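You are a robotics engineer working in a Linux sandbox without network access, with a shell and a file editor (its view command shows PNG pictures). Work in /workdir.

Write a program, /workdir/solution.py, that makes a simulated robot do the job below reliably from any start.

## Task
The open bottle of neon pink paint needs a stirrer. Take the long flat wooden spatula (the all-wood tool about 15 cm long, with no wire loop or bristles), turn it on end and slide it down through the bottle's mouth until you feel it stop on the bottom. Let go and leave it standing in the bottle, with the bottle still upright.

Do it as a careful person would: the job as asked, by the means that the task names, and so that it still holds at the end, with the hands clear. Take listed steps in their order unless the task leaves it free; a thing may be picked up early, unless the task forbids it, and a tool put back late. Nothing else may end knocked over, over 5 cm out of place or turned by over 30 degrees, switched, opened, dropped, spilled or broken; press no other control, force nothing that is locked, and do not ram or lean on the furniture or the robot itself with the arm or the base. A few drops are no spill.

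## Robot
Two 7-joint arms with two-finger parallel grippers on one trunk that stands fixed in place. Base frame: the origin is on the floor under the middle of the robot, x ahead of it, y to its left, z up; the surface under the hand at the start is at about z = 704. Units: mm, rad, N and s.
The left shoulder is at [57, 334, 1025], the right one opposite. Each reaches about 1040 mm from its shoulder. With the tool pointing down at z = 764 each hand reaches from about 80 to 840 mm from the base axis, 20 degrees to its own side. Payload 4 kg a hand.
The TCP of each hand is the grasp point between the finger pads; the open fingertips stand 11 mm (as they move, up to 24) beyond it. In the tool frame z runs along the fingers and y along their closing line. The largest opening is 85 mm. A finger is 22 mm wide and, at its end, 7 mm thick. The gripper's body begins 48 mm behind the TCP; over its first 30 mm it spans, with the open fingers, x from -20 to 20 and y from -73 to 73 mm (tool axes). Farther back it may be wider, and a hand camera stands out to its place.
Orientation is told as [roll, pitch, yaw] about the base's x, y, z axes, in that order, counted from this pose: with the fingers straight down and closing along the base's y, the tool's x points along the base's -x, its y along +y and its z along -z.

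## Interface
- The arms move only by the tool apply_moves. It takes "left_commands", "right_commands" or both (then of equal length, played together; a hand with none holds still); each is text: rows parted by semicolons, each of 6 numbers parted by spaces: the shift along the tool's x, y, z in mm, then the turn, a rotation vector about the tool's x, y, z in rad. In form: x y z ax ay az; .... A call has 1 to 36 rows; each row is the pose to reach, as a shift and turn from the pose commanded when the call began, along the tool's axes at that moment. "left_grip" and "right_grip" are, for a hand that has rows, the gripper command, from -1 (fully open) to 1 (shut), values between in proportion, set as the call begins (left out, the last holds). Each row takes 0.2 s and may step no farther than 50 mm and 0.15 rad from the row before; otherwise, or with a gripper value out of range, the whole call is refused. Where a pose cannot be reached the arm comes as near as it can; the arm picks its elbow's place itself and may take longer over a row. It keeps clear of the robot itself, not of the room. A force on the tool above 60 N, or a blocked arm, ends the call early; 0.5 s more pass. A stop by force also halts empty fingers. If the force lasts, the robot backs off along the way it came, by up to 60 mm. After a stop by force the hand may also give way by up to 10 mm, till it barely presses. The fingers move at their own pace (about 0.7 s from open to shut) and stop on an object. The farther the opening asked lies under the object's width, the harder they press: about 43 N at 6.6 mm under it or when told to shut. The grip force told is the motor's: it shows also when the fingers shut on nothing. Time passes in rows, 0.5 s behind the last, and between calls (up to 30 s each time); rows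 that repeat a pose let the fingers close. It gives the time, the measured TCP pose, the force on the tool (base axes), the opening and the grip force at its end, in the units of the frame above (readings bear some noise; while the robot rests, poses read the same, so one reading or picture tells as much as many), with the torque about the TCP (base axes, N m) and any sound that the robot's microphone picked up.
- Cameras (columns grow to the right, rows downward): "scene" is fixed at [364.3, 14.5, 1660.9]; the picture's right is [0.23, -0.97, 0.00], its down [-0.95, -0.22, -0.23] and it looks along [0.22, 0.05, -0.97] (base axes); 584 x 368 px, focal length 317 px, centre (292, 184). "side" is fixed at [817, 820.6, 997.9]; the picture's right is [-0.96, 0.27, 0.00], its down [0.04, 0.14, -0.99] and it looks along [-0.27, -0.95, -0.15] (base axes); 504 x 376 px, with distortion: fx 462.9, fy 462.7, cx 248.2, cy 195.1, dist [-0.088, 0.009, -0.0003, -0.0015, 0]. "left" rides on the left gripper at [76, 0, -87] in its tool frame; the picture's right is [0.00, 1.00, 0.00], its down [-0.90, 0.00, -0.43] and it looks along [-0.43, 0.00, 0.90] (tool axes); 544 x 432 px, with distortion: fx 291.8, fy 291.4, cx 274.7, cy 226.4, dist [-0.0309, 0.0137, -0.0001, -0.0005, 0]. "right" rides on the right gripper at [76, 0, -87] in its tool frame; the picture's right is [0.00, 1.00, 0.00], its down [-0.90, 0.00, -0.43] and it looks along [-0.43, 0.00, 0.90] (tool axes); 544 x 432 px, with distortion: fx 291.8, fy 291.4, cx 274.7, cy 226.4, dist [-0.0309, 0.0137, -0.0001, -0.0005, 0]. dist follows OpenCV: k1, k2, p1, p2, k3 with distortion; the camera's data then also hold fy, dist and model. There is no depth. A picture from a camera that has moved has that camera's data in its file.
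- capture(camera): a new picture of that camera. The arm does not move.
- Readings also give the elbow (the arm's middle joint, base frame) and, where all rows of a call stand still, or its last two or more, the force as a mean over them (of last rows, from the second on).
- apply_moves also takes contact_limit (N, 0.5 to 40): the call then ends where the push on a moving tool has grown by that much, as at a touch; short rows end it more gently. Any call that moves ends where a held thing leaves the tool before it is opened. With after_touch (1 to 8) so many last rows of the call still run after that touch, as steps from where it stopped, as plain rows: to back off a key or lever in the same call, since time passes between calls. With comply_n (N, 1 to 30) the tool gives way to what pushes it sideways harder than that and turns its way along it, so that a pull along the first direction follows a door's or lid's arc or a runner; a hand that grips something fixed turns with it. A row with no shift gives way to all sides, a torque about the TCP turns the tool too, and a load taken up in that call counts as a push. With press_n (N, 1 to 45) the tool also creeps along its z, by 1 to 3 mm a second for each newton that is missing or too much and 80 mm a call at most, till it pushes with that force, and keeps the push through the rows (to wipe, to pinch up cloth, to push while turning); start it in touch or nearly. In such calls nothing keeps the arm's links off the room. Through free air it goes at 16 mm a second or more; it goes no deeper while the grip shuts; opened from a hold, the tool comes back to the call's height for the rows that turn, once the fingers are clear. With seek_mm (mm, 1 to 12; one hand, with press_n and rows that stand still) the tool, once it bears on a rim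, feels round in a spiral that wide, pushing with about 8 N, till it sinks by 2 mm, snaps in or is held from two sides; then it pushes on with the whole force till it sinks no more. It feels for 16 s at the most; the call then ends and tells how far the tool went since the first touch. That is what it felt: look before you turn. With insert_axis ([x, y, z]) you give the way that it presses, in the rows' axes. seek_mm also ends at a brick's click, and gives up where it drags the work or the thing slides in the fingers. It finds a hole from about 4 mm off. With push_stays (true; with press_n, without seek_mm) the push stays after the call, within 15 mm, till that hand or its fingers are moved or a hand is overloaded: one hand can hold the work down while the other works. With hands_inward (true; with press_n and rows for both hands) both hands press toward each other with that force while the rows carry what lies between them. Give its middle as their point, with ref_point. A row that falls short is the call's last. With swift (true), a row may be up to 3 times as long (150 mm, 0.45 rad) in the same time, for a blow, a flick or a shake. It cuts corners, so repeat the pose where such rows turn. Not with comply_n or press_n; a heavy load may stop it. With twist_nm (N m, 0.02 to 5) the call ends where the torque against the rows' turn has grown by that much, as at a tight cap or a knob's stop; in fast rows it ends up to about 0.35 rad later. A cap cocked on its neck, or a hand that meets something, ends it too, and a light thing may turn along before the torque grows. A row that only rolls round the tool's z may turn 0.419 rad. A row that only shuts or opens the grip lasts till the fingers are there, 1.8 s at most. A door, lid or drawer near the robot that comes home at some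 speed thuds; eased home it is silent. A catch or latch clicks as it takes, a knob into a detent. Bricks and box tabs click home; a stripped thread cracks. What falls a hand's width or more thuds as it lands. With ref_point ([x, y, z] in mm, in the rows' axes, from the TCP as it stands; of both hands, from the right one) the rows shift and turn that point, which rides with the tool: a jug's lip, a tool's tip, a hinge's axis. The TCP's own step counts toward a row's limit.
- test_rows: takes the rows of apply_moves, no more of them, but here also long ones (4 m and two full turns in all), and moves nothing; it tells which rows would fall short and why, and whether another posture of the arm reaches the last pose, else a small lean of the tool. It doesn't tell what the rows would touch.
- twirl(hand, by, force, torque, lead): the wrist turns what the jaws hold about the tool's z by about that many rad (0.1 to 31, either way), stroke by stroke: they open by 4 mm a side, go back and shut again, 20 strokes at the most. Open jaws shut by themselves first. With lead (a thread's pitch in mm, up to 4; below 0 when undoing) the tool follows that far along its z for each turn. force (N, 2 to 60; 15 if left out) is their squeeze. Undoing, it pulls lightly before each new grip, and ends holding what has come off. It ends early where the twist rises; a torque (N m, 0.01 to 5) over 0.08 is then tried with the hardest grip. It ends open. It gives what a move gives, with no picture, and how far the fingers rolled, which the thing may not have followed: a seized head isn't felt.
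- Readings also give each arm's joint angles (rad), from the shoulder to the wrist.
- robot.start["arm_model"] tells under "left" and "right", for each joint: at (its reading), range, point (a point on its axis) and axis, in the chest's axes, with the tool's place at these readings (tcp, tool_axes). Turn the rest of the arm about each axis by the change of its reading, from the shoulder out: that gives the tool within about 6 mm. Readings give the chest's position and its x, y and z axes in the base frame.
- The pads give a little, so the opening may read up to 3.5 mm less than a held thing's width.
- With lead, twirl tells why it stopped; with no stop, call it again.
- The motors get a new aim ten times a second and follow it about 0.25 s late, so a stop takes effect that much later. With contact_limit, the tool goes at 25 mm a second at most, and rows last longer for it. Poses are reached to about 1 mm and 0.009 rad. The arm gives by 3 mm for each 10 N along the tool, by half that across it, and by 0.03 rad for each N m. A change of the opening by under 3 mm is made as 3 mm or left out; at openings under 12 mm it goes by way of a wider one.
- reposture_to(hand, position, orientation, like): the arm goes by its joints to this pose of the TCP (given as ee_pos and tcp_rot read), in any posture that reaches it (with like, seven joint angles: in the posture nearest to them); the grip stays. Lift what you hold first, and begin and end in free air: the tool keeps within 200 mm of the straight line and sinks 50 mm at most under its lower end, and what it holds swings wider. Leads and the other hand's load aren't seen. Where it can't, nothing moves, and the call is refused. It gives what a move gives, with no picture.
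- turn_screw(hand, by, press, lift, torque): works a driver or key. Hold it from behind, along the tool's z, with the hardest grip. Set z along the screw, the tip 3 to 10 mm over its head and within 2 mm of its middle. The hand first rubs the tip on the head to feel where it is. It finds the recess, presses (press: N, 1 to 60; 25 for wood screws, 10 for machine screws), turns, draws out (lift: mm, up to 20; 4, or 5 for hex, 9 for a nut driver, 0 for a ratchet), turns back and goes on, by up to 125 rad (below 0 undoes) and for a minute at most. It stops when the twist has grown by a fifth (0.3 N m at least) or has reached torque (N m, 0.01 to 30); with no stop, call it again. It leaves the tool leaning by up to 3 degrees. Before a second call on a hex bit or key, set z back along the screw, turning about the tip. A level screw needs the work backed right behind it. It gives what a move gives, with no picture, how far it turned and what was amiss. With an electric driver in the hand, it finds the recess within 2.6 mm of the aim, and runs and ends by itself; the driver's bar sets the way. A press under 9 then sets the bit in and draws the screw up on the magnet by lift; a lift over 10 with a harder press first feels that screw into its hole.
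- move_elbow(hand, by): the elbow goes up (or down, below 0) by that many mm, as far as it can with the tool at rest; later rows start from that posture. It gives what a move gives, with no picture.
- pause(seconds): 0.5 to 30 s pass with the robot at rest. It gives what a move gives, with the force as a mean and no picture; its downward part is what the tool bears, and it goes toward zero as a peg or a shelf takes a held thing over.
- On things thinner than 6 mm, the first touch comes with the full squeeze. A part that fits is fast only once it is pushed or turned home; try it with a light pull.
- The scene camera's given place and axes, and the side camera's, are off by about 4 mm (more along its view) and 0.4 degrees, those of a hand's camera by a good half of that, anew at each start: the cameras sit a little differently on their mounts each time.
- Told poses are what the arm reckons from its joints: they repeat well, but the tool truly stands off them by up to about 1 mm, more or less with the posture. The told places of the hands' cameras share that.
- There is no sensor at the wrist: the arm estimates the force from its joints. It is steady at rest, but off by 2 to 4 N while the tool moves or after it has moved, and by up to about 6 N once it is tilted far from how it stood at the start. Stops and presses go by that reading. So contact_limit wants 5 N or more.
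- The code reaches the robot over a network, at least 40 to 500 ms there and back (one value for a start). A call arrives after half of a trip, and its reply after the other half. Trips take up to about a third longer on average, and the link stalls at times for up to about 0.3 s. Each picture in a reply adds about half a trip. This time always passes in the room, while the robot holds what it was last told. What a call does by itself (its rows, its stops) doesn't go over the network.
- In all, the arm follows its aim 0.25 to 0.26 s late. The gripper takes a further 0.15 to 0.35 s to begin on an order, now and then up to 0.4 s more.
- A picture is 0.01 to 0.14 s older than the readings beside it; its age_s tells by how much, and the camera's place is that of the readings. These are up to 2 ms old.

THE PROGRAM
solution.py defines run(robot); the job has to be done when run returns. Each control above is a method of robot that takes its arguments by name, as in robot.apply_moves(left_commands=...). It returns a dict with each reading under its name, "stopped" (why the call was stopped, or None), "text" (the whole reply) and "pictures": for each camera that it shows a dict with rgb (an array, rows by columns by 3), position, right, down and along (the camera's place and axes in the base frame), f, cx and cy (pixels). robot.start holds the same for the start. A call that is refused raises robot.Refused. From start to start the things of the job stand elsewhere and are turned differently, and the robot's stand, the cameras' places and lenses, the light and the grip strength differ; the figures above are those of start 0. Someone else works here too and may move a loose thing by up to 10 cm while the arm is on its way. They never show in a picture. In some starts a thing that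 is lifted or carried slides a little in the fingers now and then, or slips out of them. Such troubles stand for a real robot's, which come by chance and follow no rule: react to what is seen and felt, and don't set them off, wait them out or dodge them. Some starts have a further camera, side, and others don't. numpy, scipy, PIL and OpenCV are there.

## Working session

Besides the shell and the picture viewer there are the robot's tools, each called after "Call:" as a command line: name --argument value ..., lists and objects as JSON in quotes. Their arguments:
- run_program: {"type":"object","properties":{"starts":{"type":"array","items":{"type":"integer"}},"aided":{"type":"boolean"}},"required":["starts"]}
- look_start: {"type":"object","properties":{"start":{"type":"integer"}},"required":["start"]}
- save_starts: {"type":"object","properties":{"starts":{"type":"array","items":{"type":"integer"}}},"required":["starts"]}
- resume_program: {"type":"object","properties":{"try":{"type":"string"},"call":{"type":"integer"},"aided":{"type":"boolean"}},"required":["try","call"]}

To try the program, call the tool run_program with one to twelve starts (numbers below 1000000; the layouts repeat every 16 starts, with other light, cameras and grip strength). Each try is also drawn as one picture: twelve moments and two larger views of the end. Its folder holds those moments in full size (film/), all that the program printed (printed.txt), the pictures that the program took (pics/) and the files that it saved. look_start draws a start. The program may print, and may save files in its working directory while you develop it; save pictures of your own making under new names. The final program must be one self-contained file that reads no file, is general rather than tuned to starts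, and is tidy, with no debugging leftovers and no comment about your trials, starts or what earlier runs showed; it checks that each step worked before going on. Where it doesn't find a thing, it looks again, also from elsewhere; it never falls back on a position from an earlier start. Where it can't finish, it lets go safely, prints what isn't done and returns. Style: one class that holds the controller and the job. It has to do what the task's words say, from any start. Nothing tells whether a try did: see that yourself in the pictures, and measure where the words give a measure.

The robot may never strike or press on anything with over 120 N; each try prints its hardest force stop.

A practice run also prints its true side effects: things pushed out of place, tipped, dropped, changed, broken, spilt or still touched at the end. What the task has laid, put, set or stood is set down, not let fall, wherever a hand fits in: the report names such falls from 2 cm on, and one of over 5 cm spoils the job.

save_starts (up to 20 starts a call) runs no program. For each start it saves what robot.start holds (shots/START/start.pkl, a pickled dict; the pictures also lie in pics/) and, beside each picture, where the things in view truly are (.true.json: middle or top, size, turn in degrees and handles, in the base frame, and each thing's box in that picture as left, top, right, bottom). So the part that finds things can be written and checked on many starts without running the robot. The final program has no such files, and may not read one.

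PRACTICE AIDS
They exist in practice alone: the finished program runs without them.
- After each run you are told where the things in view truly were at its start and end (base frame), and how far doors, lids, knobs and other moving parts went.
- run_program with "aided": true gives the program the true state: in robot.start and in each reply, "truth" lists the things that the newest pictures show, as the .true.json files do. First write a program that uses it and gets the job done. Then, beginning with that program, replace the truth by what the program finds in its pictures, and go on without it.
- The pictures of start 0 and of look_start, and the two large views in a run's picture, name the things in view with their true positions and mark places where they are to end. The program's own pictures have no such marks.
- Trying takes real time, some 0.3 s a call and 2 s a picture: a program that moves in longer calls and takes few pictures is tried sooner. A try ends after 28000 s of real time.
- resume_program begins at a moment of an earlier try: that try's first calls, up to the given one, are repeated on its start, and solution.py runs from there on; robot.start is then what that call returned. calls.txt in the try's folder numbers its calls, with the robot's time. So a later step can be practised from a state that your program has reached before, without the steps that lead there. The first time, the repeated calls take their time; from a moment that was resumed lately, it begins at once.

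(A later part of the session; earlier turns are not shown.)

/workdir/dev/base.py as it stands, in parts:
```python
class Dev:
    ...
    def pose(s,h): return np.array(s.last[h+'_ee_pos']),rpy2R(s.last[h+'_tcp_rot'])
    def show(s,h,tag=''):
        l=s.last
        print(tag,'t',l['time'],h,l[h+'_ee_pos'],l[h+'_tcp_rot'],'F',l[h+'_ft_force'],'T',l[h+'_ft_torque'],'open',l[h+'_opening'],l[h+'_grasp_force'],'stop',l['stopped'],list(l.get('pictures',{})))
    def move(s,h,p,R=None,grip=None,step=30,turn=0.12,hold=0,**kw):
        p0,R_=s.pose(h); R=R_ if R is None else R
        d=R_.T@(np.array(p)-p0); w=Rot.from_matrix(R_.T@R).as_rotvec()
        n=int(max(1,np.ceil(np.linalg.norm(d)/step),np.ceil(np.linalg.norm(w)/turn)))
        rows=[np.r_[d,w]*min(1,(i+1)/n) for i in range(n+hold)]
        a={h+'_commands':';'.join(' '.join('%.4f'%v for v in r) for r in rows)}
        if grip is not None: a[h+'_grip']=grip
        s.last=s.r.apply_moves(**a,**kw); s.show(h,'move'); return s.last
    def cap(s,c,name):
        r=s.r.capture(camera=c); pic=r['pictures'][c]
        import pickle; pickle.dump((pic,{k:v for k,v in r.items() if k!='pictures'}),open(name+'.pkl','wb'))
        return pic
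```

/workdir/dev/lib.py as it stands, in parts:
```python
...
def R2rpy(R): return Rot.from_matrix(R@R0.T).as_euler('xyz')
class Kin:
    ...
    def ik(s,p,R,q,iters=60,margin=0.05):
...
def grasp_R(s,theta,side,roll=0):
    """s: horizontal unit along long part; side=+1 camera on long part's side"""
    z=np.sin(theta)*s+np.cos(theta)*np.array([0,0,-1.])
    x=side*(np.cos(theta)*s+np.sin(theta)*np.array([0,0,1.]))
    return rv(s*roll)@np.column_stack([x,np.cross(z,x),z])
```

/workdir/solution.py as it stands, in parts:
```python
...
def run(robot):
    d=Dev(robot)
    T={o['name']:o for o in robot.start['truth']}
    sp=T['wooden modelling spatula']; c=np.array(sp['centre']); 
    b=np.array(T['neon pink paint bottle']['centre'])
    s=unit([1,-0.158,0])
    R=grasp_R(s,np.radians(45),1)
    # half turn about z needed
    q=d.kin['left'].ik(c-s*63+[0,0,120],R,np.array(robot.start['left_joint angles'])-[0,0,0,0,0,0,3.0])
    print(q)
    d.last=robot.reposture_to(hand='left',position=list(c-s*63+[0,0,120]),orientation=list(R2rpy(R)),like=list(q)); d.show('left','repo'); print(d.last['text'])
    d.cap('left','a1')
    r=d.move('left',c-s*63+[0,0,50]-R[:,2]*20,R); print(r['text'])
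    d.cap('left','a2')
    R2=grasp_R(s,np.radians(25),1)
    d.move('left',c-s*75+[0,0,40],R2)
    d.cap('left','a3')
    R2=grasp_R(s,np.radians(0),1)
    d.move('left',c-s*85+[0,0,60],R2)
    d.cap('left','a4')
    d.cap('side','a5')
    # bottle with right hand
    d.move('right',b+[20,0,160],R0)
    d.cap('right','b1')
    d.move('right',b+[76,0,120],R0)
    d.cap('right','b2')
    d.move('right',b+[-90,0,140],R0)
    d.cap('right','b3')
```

```bash
cd /workdir; ls -R runs/002_start2 | head -60; cat runs/002_start2/calls.txt; cat > dev/tile.py <<'E'
import sys,cv2,numpy as np,pickle
out=sys.argv[1]; cols=int(sys.argv[2]); sc=float(sys.argv[3]); ims=[]
for f in sys.argv[4:]:
    im=pickle.load(open(f,'rb'))[0]['rgb'][:,:,::-1] if f.endswith('pkl') else cv2.imread(f)
    im=cv2.resize(im,None,fx=sc,fy=sc,interpolation=cv2.INTER_CUBIC if sc>1 else cv2.INTER_AREA)
    cv2.putText(im,'/'.join(f.split('/')[-3:])[-34:],(4,16),0,0.5,(0,255,255),1); ims.append(im)
h=max(i.shape[0] for i in ims); w=max(i.shape[1] for i in ims)
rows=-(-len(ims)//cols); M=np.zeros((rows*h,cols*w,3),np.uint8)
for k,i in enumerate(ims): M[k//cols*h:k//cols*h+i.shape[0],k%cols*w:k%cols*w+i.shape[1]]=i
cv2.imwrite(out,M)
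E
python3 dev/tile.py dev/t.png 3 1.15 runs/002_start2/pics/*.png
```

```text
runs/002_start2:
a1.pkl
a2.pkl
a3.pkl
a4.pkl
a5.pkl
b1.pkl
b2.pkl
b3.pkl
calls.txt
film
film.png
pics
printed.txt
solution.py

runs/002_start2/film:
00_0s.png
01_0s.png
02_12s.png
03_12s.png
04_18s.png
05_18s.png
06_24s.png
07_24s.png
08_30s.png
09_30s.png
10_31s.png
11_31s.png

runs/002_start2/pics:
000_left.json
000_left.png
000_right.json
000_right.png
000_scene.json
000_scene.png
000_side.json
000_side.png
003_left.json
003_left.png
005_left.json
005_left.png
008_left.json
008_left.png
010_left.json
010_left.png
011_side.json
011_side.png
014_right.json
014_right.png
016_right.json
016_right.png
019_right.json
019_right.png
1 12.4 s reposture_to
2 13.0 s capture
3 14.9 s apply_moves
4 15.4 s capture
5 18.2 s apply_moves
6 18.8 s capture
7 21.0 s apply_moves
8 21.6 s capture
9 22.3 s capture
10 24.5 s apply_moves
11 25.0 s capture
12 26.9 s apply_moves
13 27.6 s capture
14 30.3 s apply_moves
15 30.9 s capture
```

View /workdir/dev/t.png

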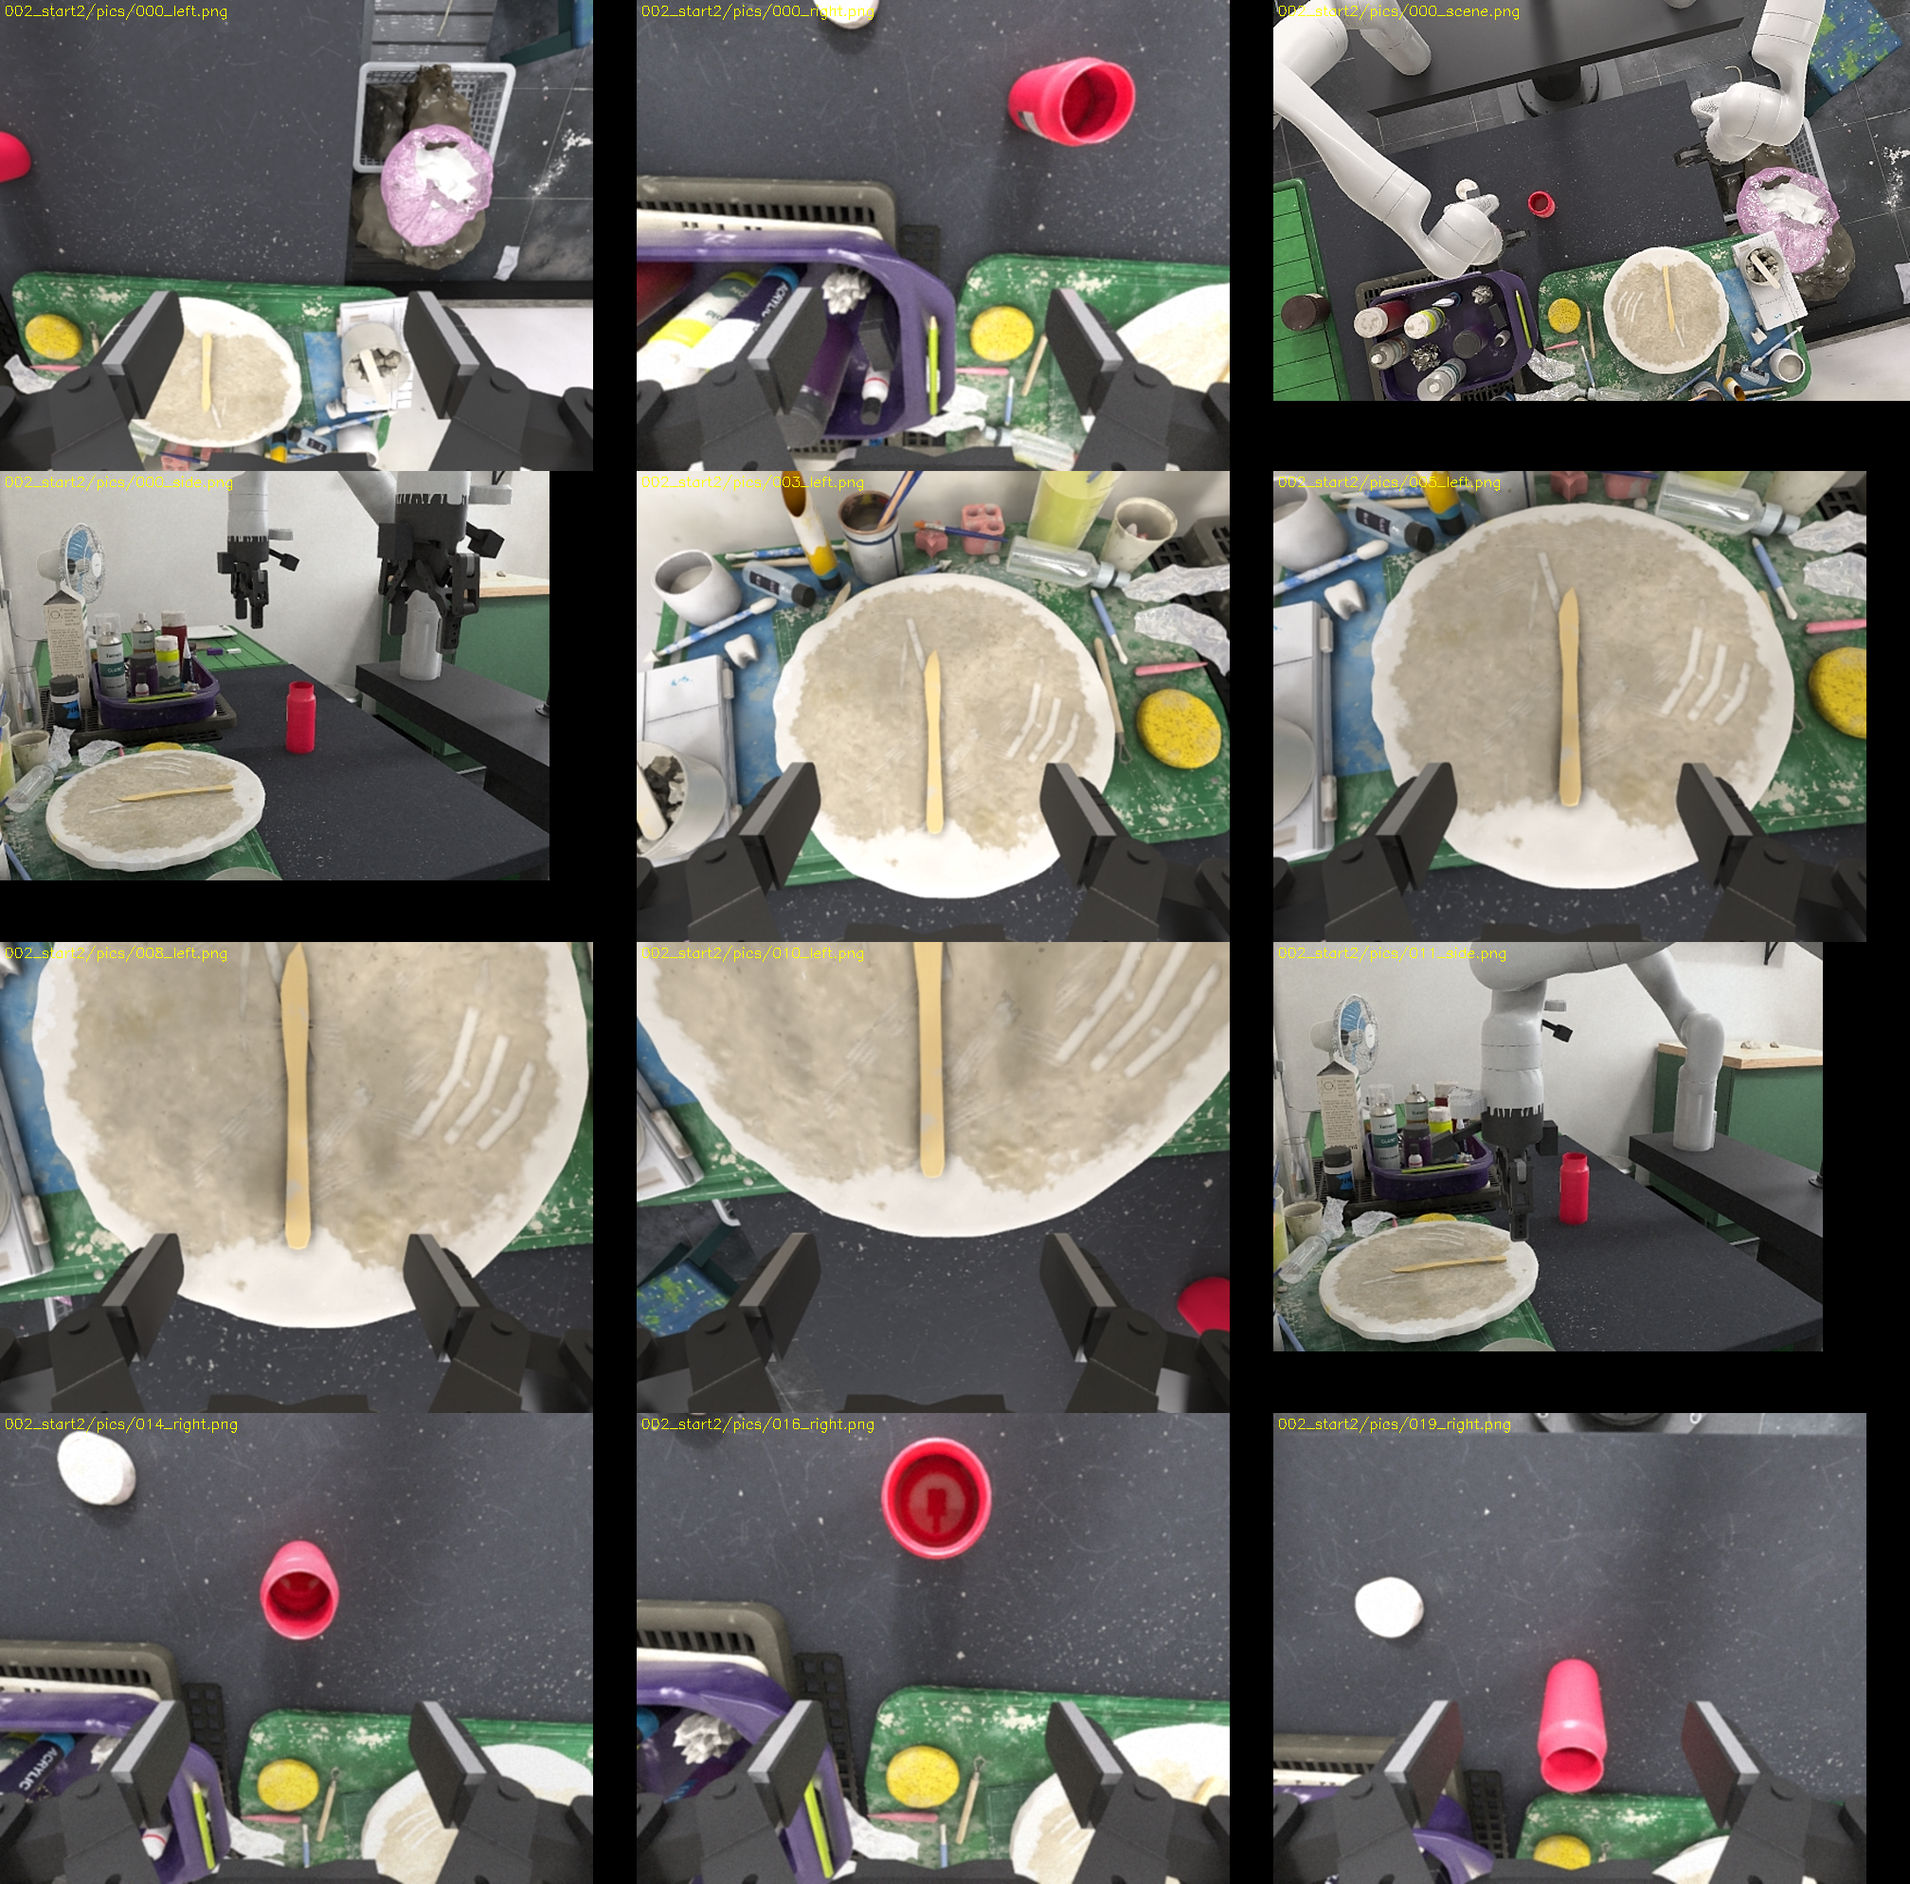

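```bash
cd /workdir; cat >> dev/lib.py <<'E'
class Cam:
    def __init__(s,p):
        s.rgb=p['rgb']; s.o=np.array(p['position'],float); s.R=np.array([p['right'],p['down'],p['along']],float)
        s.K=np.array([[p['f'],0,p['cx']],[0,p.get('fy',p['f']),p['cy']],[0,0,1.]]); s.d=np.array(p.get('dist',np.zeros(5)),float)
    def proj(s,P):
        P=np.asarray(P,float); c=(P-s.o)@s.R.T; x=c[...,0]/c[...,2]; y=c[...,1]/c[...,2]; r=x*x+y*y; k1,k2,p1,p2,k3=s.d
        g=1+r*(k1+r*(k2+r*k3))
        return np.stack([s.K[0,0]*(x*g+2*p1*x*y+p2*(r+2*x*x))+s.K[0,2],s.K[1,1]*(y*g+p1*(r+2*y*y)+2*p2*x*y)+s.K[1,2]],-1)
    def ray(s,uv):
        n=cv2.undistortPoints(np.asarray(uv,float).reshape(-1,1,2),s.K,s.d).reshape(-1,2)
        return np.c_[n,np.ones(len(n))]@s.R
    def onz(s,uv,z):
        r=s.ray(uv); return s.o+r*((z-s.o[2])/r[:,2])[:,None]
    def ortho(s,c,u,v,nu,nv,res):
        a,b=np.meshgrid((np.arange(nu)-(nu-1)/2)*res,(np.arange(nv)-(nv-1)/2)*res)
        m=s.proj(np.array(c)+a[...,None]*u+b[...,None]*v).astype(np.float32)
        return cv2.remap(s.rgb,m[...,0],m[...,1],cv2.INTER_CUBIC)
E
cat > dev/o1.py <<'E'
import sys,pickle; sys.path.insert(0,'dev')
from lib import *
L=lambda n:Cam(pickle.load(open(f'runs/002_start2/{n}.pkl','rb'))[0])
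a=np.radians(171); u=np.array([np.cos(a),np.sin(a),0]); v=np.array([u[1],-u[0],0])
ims=[]
def grid(im,res,step=10):
    h,w=im.shape[:2]
    for k in range(-20,21):
        x=int(round((w-1)/2+k*step/res)); cv2.line(im,(x,0),(x,14 if k else 40),(0,0,255),1)
        y=int(round((h-1)/2+k*step/res)); cv2.line(im,(0,y),(14 if k else 40,y),(0,0,255),1)
    return im
for n in('a1','a2','a3'): ims.append(grid(L(n).ortho([757,109,785],u,v,1500,250,0.12),0.12))
ims.append(grid(L('a5').ortho([757,109,785],u,v,1500,250,0.12),0.12))
ims.append(np.hstack([grid(L(n).ortho([482,-114,829],np.array([0,1.,0]),np.array([1.,0,0]),500,500,0.15),0.15) for n in('b1','b2','b3')]))
cv2.imwrite('dev/t.png',np.vstack(ims)[:,:,::-1])
E
python3 dev/o1.py
```

```text
(no output)
```

View /workdir/dev/t.png

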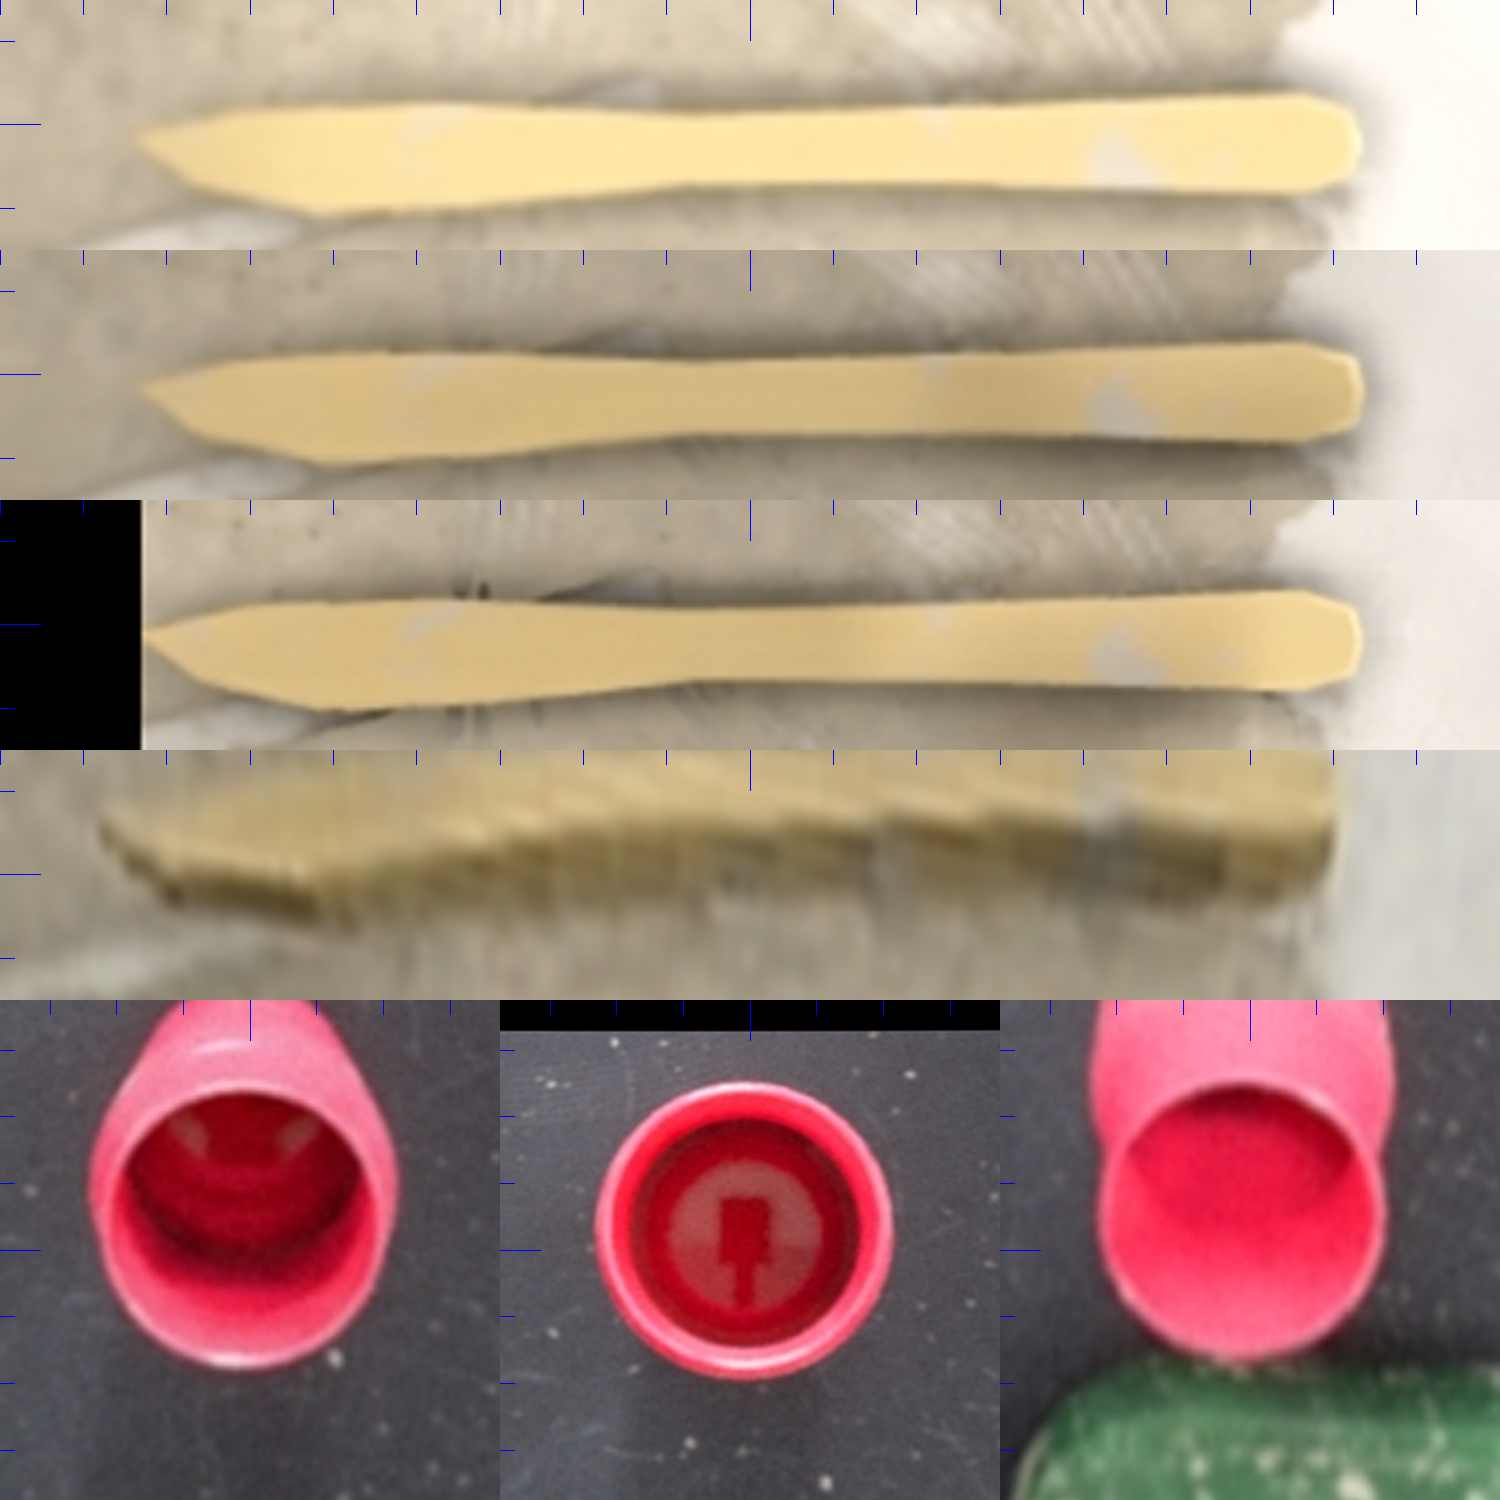

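```bash
cd /workdir; cat > dev/things.py <<'E'
import json,glob,numpy as np
allt={}
for s in range(16):
    T={}
    for f in glob.glob(f'shots/{s}/pics/*.true.json'):
        for o in json.load(open(f))['things']: T[o['name']]=o
    ref=None
    for n,off in (('turntable plate',(0,0)),('white tissue ball',(133,389)),('blue paint tube',(138,453)),('neon yellow paint cap',(106,514))):
        if n in T: ref=np.array(T[n]['centre'][:2])+off; break
    sp=T['wooden modelling spatula']; 
    print(s,'plate',ref,'spat rel',None if ref is None else np.array(sp['centre'][:2])-ref,sp['yaw'],'bottle rel',None if ref is None else np.array(T['pink paint']['top'][:2])-ref)
    if ref is None: continue
    for n,o in T.items():
        if 'centre' in o and 'scrap' != n[-5:]: allt.setdefault(n,(np.array(o['centre'][:2])-ref,o['size'],o.get('foot_top_z'),o.get('yaw')))
for n,v in allt.items(): print(n,v)
E
python3 dev/things.py; python3 dev/tile.py dev/t.png 2 1.7 runs/002_start2/pics/011_side.png shots/7/pics/000_side.png shots/5/pics/000_side.png shots/6/pics/000_side.png
```

```text
0 plate [828. 147.] spat rel [ 26. -32.] -129.0 bottle rel [-363.  -75.]
1 plate [828. 197.] spat rel [ 36. -36.] -157.0 bottle rel [-460. -206.]
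2 plate [778.  97.] spat rel [-21.  12.] 171.0 bottle rel [-296. -211.]
3 plate [778. 197.] spat rel [41. 66.] 42.0 bottle rel [-300. -151.]
4 plate None spat rel None 167.0 bottle rel None
5 plate [778. 147.] spat rel [-63.   7.] -69.0 bottle rel [-174. -239.]
6 plate [878.  97.] spat rel [ 58. -10.] 32.0 bottle rel [-225. -108.]
7 plate None spat rel None 2.0 bottle rel None
8 plate None spat rel None -48.0 bottle rel None
9 plate [778. 147.] spat rel [ 37. -25.] 22.0 bottle rel [-359. -106.]
10 plate [828. 197.] spat rel [-45.  67.] -87.0 bottle rel [-394. -293.]
11 plate [778. 147.] spat rel [20. 68.] -54.0 bottle rel [-403. -220.]
12 plate [828. 147.] spat rel [-17. -34.] -31.0 bottle rel [-472. -162.]
13 plate None spat rel None 73.0 bottle rel None
14 plate [828.  97.] spat rel [-23. -68.] 130.0 bottle rel [-336.  -33.]
15 plate [828. 197.] spat rel [-22.  14.] -170.0 bottle rel [-393.  -97.]
wooden modelling spatula (array([ 26., -32.]), [150.0, 14.0, 6.0], [780.0, 786.0], -129.0)
neon pink paint bottle (array([-363.,  -75.]), [52.0, 52.0, 125.0], [704.0, 829.0], -159.0)
blue paint tube (array([-138., -453.]), [43.0, 30.0, 128.0], [749.0, 877.0], -98.0)
neon pink paint cap (array([-378., -377.]), [50.0, 50.0, 22.0], [704.0, 726.0], -90.0)
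white tissue ball (array([-133., -389.]), [40.0, 42.0, 62.0], [739.0, 801.0], -90.0)
neon yellow paint cap (array([-106., -514.]), [49.0, 49.0, 24.0], [842.0, 866.0], -90.0)
crimson paint cap (array([-138., -590.]), [56.0, 56.0, 30.0], [879.0, 909.0], -90.0)
dark purple paint cap (array([ -43., -427.]), [54.0, 54.0, 17.0], [837.0, 854.0], -90.0)
neon yellow paint bottle (array([-106., -514.]), [52.0, 52.0, 122.0], [739.0, 861.0], -90.0)
black pastel box (array([ -80., -360.]), [22.0, 52.0, 62.0], [739.0, 801.0], -78.0)
lime pencil (array([ -63., -307.]), [130.0, 7.0, 7.0], [799.0, 806.0], 0.0)
glue cap (array([ -30., -365.]), [17.0, 17.0, 18.0], [816.0, 834.0], -90.0)
crimson paint bottle (array([-138., -590.]), [60.0, 60.0, 165.0], [739.0, 904.0], -90.0)
dark purple paint bottle (array([ -43., -427.]), [56.0, 56.0, 110.0], [739.0, 849.0], -90.0)
purple paint caddy (array([ -64., -458.]), [344.0, 232.0, 64.0], [736.0, 800.0], -90.0)
blue tube's cap (array([-138., -453.]), [31.0, 30.0, 25.0], [739.0, 764.0], -98.0)
small glue bottle (array([ -30., -365.]), [24.0, 24.0, 86.0], [739.0, 825.0], -90.0)
flat wooden stick (array([-27., 232.]), [90.0, 14.0, 2.0], [779.0, 798.0], 22.0)
```

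View /workdir/dev/t.png

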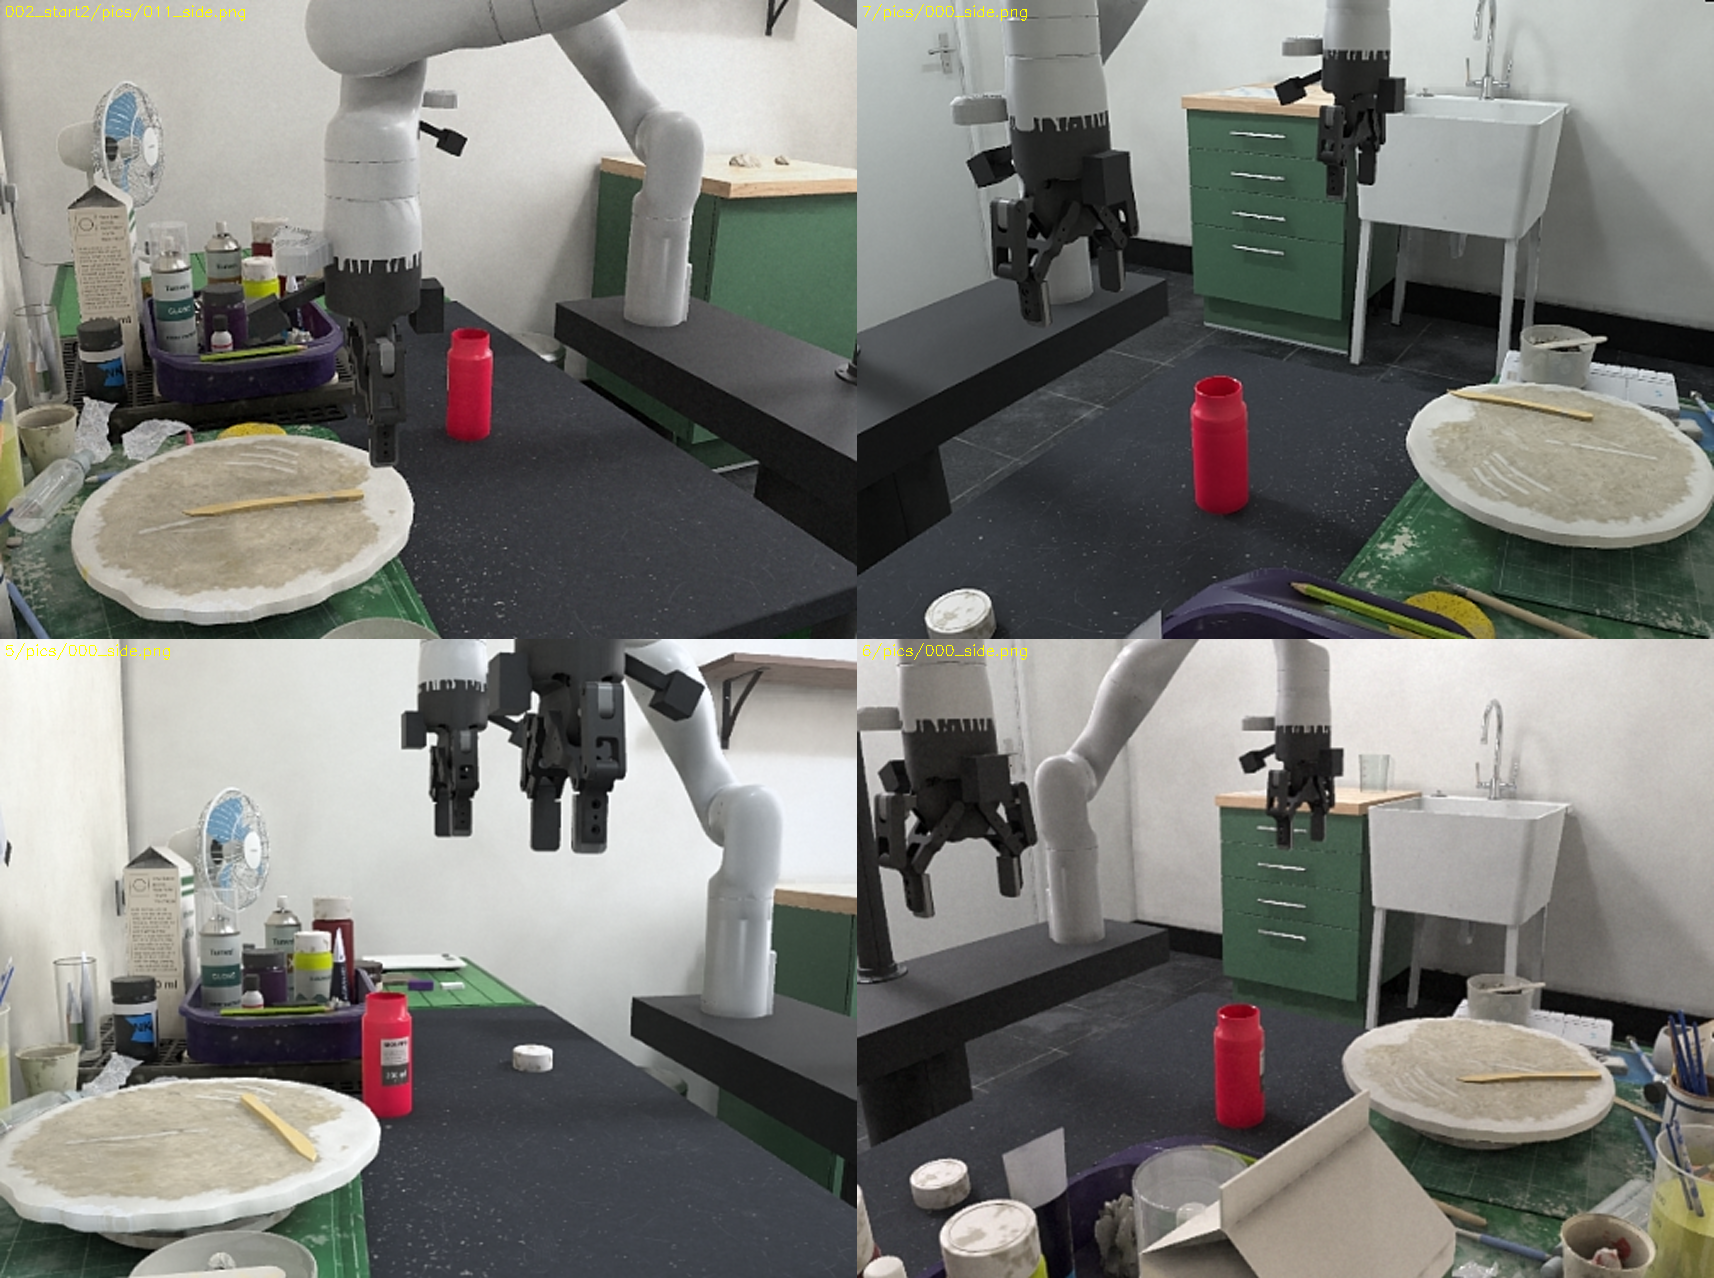

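```bash
cd /workdir; cat > dev/e2.py <<'E'
def run(robot):
    d=Dev(robot); h='left'
    T={o['name']:o for o in robot.start['truth']}
    sp=T['wooden modelling spatula']; c=np.array(sp['centre']); 
    b=np.array(T['pink paint']['top']); b[2]=704
    a=np.radians(sp['yaw']); s=-np.array([np.cos(a),np.sin(a),0]); up=np.array([0,0,1.])
    th=np.radians(45)
    R=grasp_R(s,th,1)
    corner=np.array([-11,0,24.])
    g=c-s*64; g[2]=780
    p=g-R@corner
    q=d.kin[h].ik(p+[0,0,70],R,np.array(robot.start['left_joint angles'])-[0,0,0,0,0,0,3.0])
    d.last=robot.reposture_to(hand=h,position=list(p+[0,0,70]),orientation=list(R2rpy(R)),like=list(q)); d.show(h,'repo')
    d.move(h,p+[0,0,10],R,grip=1-2*36/85,hold=2)
    d.cap(h,'a1')
    d.move(h,p+[0,0,-8],R,step=1,contact_limit=6); print(d.last['text'])
    pp,RR=d.pose(h); print('corner',pp+RR@corner)
    d.last=robot.pause(seconds=0.5); d.show(h,'pause'); pp,RR=d.pose(h); print('corner',pp+RR@corner)
    d.cap('side','a2')
    d.move(h,pp+[0,0,1.5],R,hold=2); pp,RR=d.pose(h); print('corner',pp+RR@corner)
    d.move(h,pp,R,grip=1,hold=5); pp,RR=d.pose(h); print('corner',pp+RR@corner)
    d.cap(h,'a3')
    d.move(h,pp+[0,0,40],R,step=10,hold=1)
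    d.cap(h,'a4'); d.cap('side','a5')
    # to the bottle
    d.move(h,[520,120,1000],R)
    az=np.arctan2(b[1]-334,b[0]-57); f=np.array([np.cos(az),np.sin(az),0])
    z=np.sin(th)*-up+np.cos(th)*f; x=np.cos(th)*-up-np.sin(th)*f
    R2=np.column_stack([x,np.cross(z,x),z])
    print(robot.test_rows(left_commands=' '.join(map(str,np.r_[R.T@(b+[0,0,290]-R2@corner-d.pose(h)[0]),Rot.from_matrix(R.T@R2).as_rotvec()])))['text'])
    d.cap(h,'a6')
E
cat dev/lib.py dev/base.py dev/e2.py > solution.py
```

```text
(no output)
```

Call:
run_program --starts '[2]' --aided true

```text
start 2: the program ran to its end; ended at 34 s after 15 calls; force stops 0; side effects: spatula is still touched; picture: runs/003_start2/film.png
truly, at the start (base frame, mm): wooden modelling spatula middle [757.0, 109.0, 783.0], turned 171.0 degrees; pink paint top [482.0, -114.0, 708.0], turned 99.0 degrees; neon pink paint bottle middle [482.0, -114.0, 766.0], turned 99.0 degrees; white tissue ball middle [645.0, -292.0, 770.0], turned -90.0 degrees; lime pencil middle [715.0, -210.0, 803.0], turned 0.0 degrees; blue paint tube middle [640.0, -356.0, 813.0], turned -98.0 degrees; black pastel box middle [698.0, -263.0, 770.0], turned -78.0 degrees; glue cap middle [748.0, -268.0, 825.0], turned -90.0 degrees; dark purple paint cap middle [735.0, -330.0, 845.0], turned -90.0 degrees; neon yellow paint cap middle [672.0, -417.0, 854.0], turned -90.0 degrees; blue tube's cap middle [640.0, -356.0, 752.0], turned -98.0 degrees; small glue bottle middle [748.0, -268.0, 782.0], turned -90.0 degrees; dark purple paint bottle middle [735.0, -330.0, 794.0], turned -90.0 degrees; neon pink paint cap middle [400.0, -280.0, 715.0], turned -90.0 degrees; neon yellow paint bottle middle [672.0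, -417.0, 800.0], turned -90.0 degrees; purple paint caddy middle [714.0, -361.0, 768.0], turned -90.0 degrees
truly, at the end (base frame, mm): wooden modelling spatula middle [592.0, 109.0, 978.0], turned 171.0 degrees; pink paint top [482.0, -114.0, 708.0], turned 99.0 degrees; neon pink paint bottle middle [482.0, -114.0, 766.0], turned 99.0 degrees; white tissue ball middle [645.0, -292.0, 770.0], turned -90.0 degrees; lime pencil middle [715.0, -210.0, 803.0], turned 0.0 degrees; blue paint tube middle [640.0, -356.0, 813.0], turned -98.0 degrees; black pastel box middle [698.0, -263.0, 770.0], turned -78.0 degrees; glue cap middle [748.0, -268.0, 825.0], turned -90.0 degrees; dark purple paint cap middle [735.0, -330.0, 845.0], turned -90.0 degrees; neon yellow paint cap middle [672.0, -417.0, 854.0], turned -90.0 degrees; blue tube's cap middle [640.0, -356.0, 752.0], turned -98.0 degrees; small glue bottle middle [748.0, -268.0, 782.0], turned -90.0 degrees; dark purple paint bottle middle [735.0, -330.0, 794.0], turned -90.0 degrees; neon pink paint cap middle [400.0, -280.0, 715.0], turned -90.0 degrees; neon yellow paint bottle middle [672.0, -417.0, 800.0], turned -90.0 degrees; purple paint caddy middle [714.0, -361.0, 768.0], turned -90.0 degrees
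truly, parts that move: turntable plate turns from 0 (shut) to 360 (open) degrees: -0 at the start, -0.9 to 0.7 on the way, 0.7 at the end
repo t 11.9 left [684.5, 120.3, 874.9] [0.002, 0.787, 2.987] F [1.8, 1.3, -0.2] T [-0.1, 0.16, -0.33] open 85.0 0.1 stop None []
move t 14.0 left [685.0, 121.0, 814.5] [-0.009, 0.785, 2.979] F [2.0, 0.0, 0.8] T [0.01, 0.17, 0.13] open 36.0 0.1 stop None []
move t 19.5 left [685.0, 120.7, 803.1] [0.0, 0.791, 2.988] F [1.0, -0.6, 0.8] T [0.11, 0.09, 0.0] open 36.0 0.6 stop stopped in row 18 (left hand): the force on the tool changed by as much as was asked; the commanded pose now lies on the row's line, as far along as the tool got []
time: 19.5
left_ee_pos: [685.0, 120.7, 803.1]
left_tcp_rot: [0.0, 0.791, 2.988]
left_ft_force: [1.0, -0.6, 0.8]
left_ft_torque: [0.11, 0.09, 0.0]
left_opening: 36.0
left_grasp_force: 0.6
left_joint angles: [0.866, 0.951, 0.712, 1.892, 0.597, -0.417, -1.124]
left_elbow: [288.9, 72.0, 1266.0]
right_ee_pos: [550.8, -206.8, 940.6]
right_tcp_rot: [0.0, 0.001, 0.0]
right_ft_force: [1.1, 0.4, 0.3]
right_ft_torque: [-0.03, 0.21, -0.06]
right_opening: 85.0
right_grasp_force: 0.1
right_joint angles: [-0.225, 0.705, -0.843, 1.431, 0.536, 1.244, 2.471]
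right_elbow: [321.1, -397.2, 1348.0]
left joints allow a turn about the tool's z of: [5.76, -5.411]
chest position: [0.0, 0.0, 1024.7]
chest axes: [[1.0, 0.0, 0.0], [0.0, 1.0, 0.0], [0.0, 0.0, 1.0]]
stopped in row 18 (left hand): the force on the tool changed by as much as was asked; the commanded pose now lies on the row's line, as far along as the tool got
corner [694.22103675 119.27247335 778.40314496]
pause t 21.0 left [685.0, 120.5, 803.1] [0.002, 0.791, 2.988] F [1.0, -0.7, 0.3] T [0.11, 0.11, 0.01] open 36.0 0.0 stop None []
corner [694.21365953 119.02504367 778.40317871]
move t 23.4 left [684.8, 120.4, 804.5] [0.0, 0.782, 2.979] F [2.3, -0.5, -0.6] T [0.1, 0.1, -0.13] open 36.0 0.0 stop None []
corner [693.78810565 118.92558436 779.72016837]
move t 25.7 left [684.8, 120.2, 804.4] [0.0, 0.782, 2.988] F [2.2, -0.5, -0.1] T [0.11, 0.21, -0.11] open 11.9 20.2 stop None []
corner [693.80101119 118.80653593 779.62016837]
move t 28.5 left [684.5, 120.9, 845.0] [0.002, 0.782, 2.988] F [0.9, 0.2, 0.6] T [-0.06, 0.15, -0.27] open 11.9 19.6 stop None []
move t 32.9 left [519.1, 120.1, 999.0] [0.004, 0.785, 2.986] F [3.4, 0.5, 0.7] T [-0.07, 0.38, -0.34] open 11.9 19.9 stop None []
every row is in reach
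```

```bash
cd /workdir; python3 dev/tile.py dev/t.png 3 1.15 runs/003_start2/a?.pkl; cat runs/003_start2/calls.txt
```

```text
1 11.9 s reposture_to
2 14.0 s apply_moves
3 14.5 s capture
4 19.5 s apply_moves
5 21.0 s pause
6 21.6 s capture
7 23.4 s apply_moves
8 25.7 s apply_moves
9 26.2 s capture
10 28.5 s apply_moves
11 29.0 s capture
12 29.8 s capture
13 32.9 s apply_moves
14 33.5 s test_rows
15 34.0 s capture
```

View /workdir/dev/t.png

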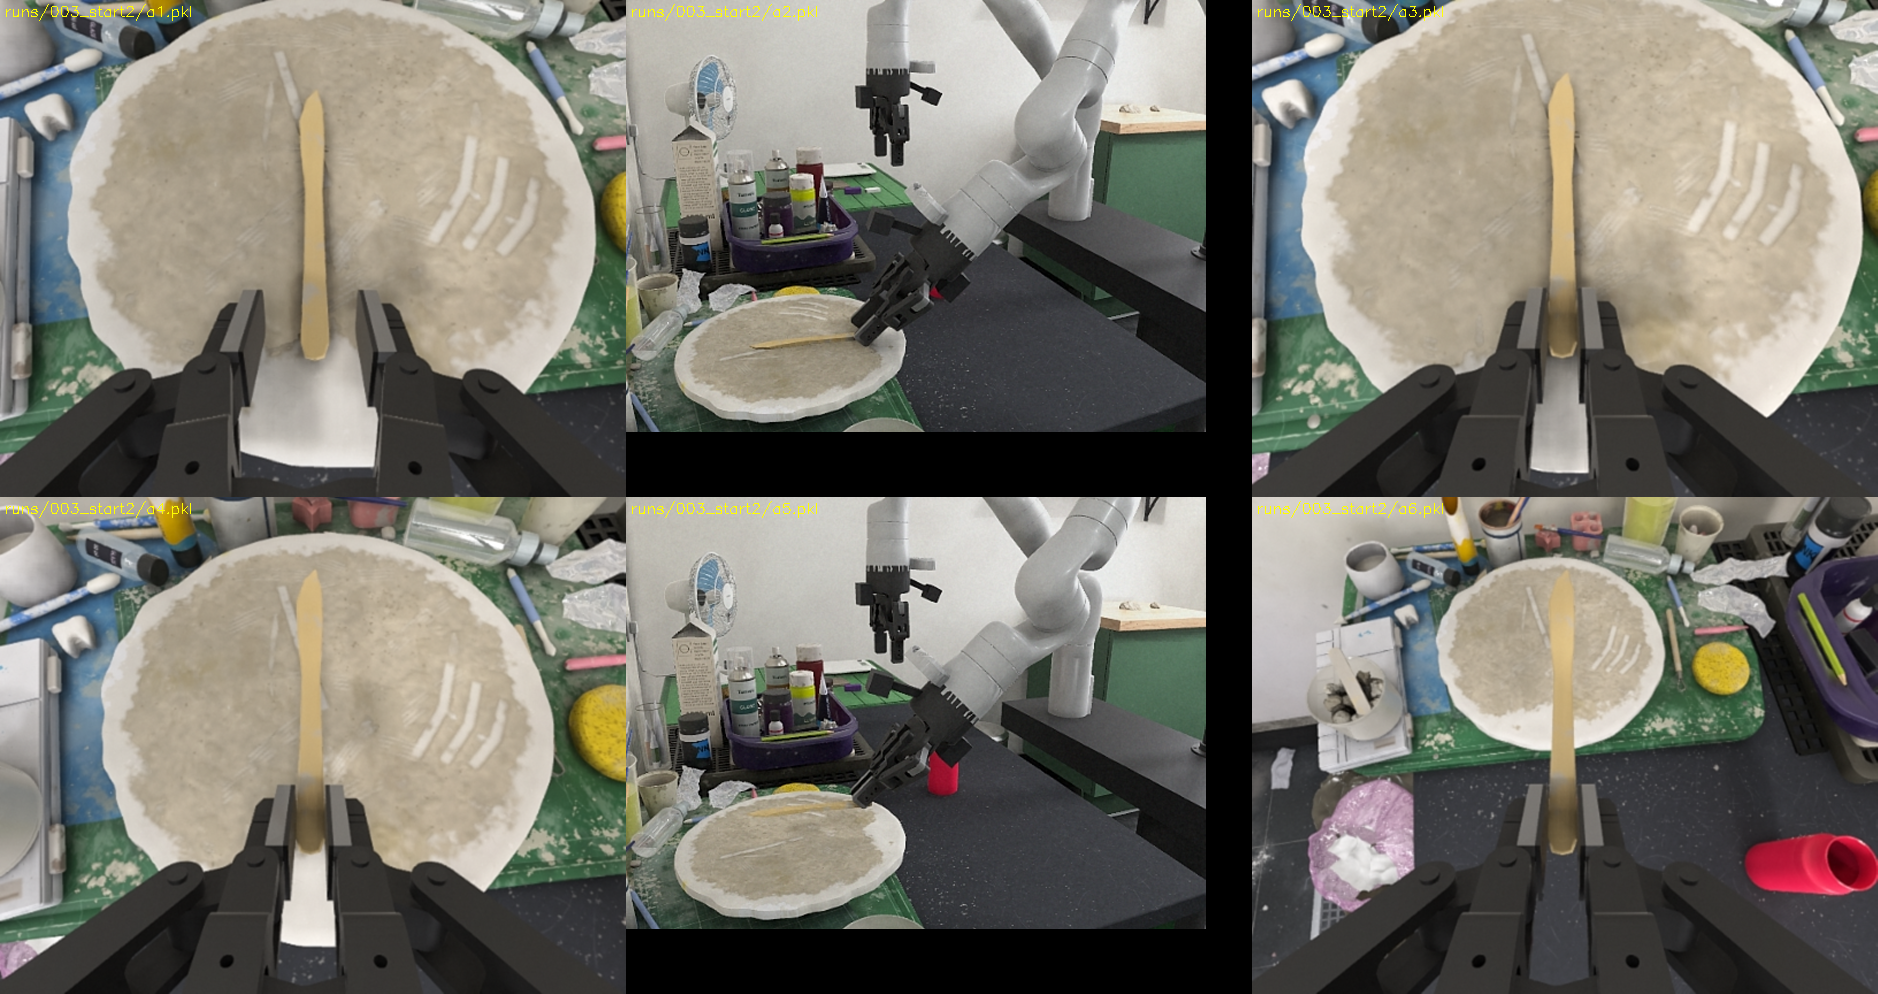

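```bash
cd /workdir; cat > dev/e3.py <<'E'
def run(robot):
    d=Dev(robot); h='left'; print(robot.start.keys())
    b=np.array([482,-114,704.]); up=np.array([0,0,1.]); th=np.radians(45)
    corner=np.array([-11,0,24.])
    az=np.arctan2(b[1]-334,b[0]-57); f=np.array([np.cos(az),np.sin(az),0])
    z=np.sin(th)*-up+np.cos(th)*f; x=np.cos(th)*-up-np.sin(th)*f
    R2=np.column_stack([x,np.cross(z,x),z])
    axis=corner+3*np.array([np.sin(th),0,-np.cos(th)])
    d.move('right',[400,-400,1000])
    d.move(h,b+[0,0,125+139+25]-f*80-R2@axis,R2); print(d.last['left_joint angles'],d.last['left_elbow'])
    d.cap(h,'a1')
    d.move(h,b+[0,0,125+139+15]-R2@axis,R2)
    d.cap(h,'a2')
    d.move(h,b+[0,0,125+139-25]-R2@axis,R2,step=5,contact_limit=6)
    d.cap(h,'a3')
    d.move(h,b+[0,0,139+20]-R2@axis,R2,step=5,contact_limit=6)
    d.cap(h,'a4')
    d.move(h,b+[0,0,139-8]-R2@axis,R2,step=1,contact_limit=6); print(d.last['text']); p,R=d.pose(h); print('tip',p+R@(axis+139*np.array([np.cos(th),0,np.sin(th)])))
    d.cap(h,'a5'); d.cap('side','a6')
    d.move(h,p,R,grip=1-2*40/85,hold=5)
    d.cap(h,'a7')
    d.move(h,p-R[:,2]*80+[0,0,20],R)
    d.cap(h,'a8'); d.cap('side','a9')
E
cat dev/lib.py dev/base.py dev/e3.py > solution.py
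```

```text
(no output)
```

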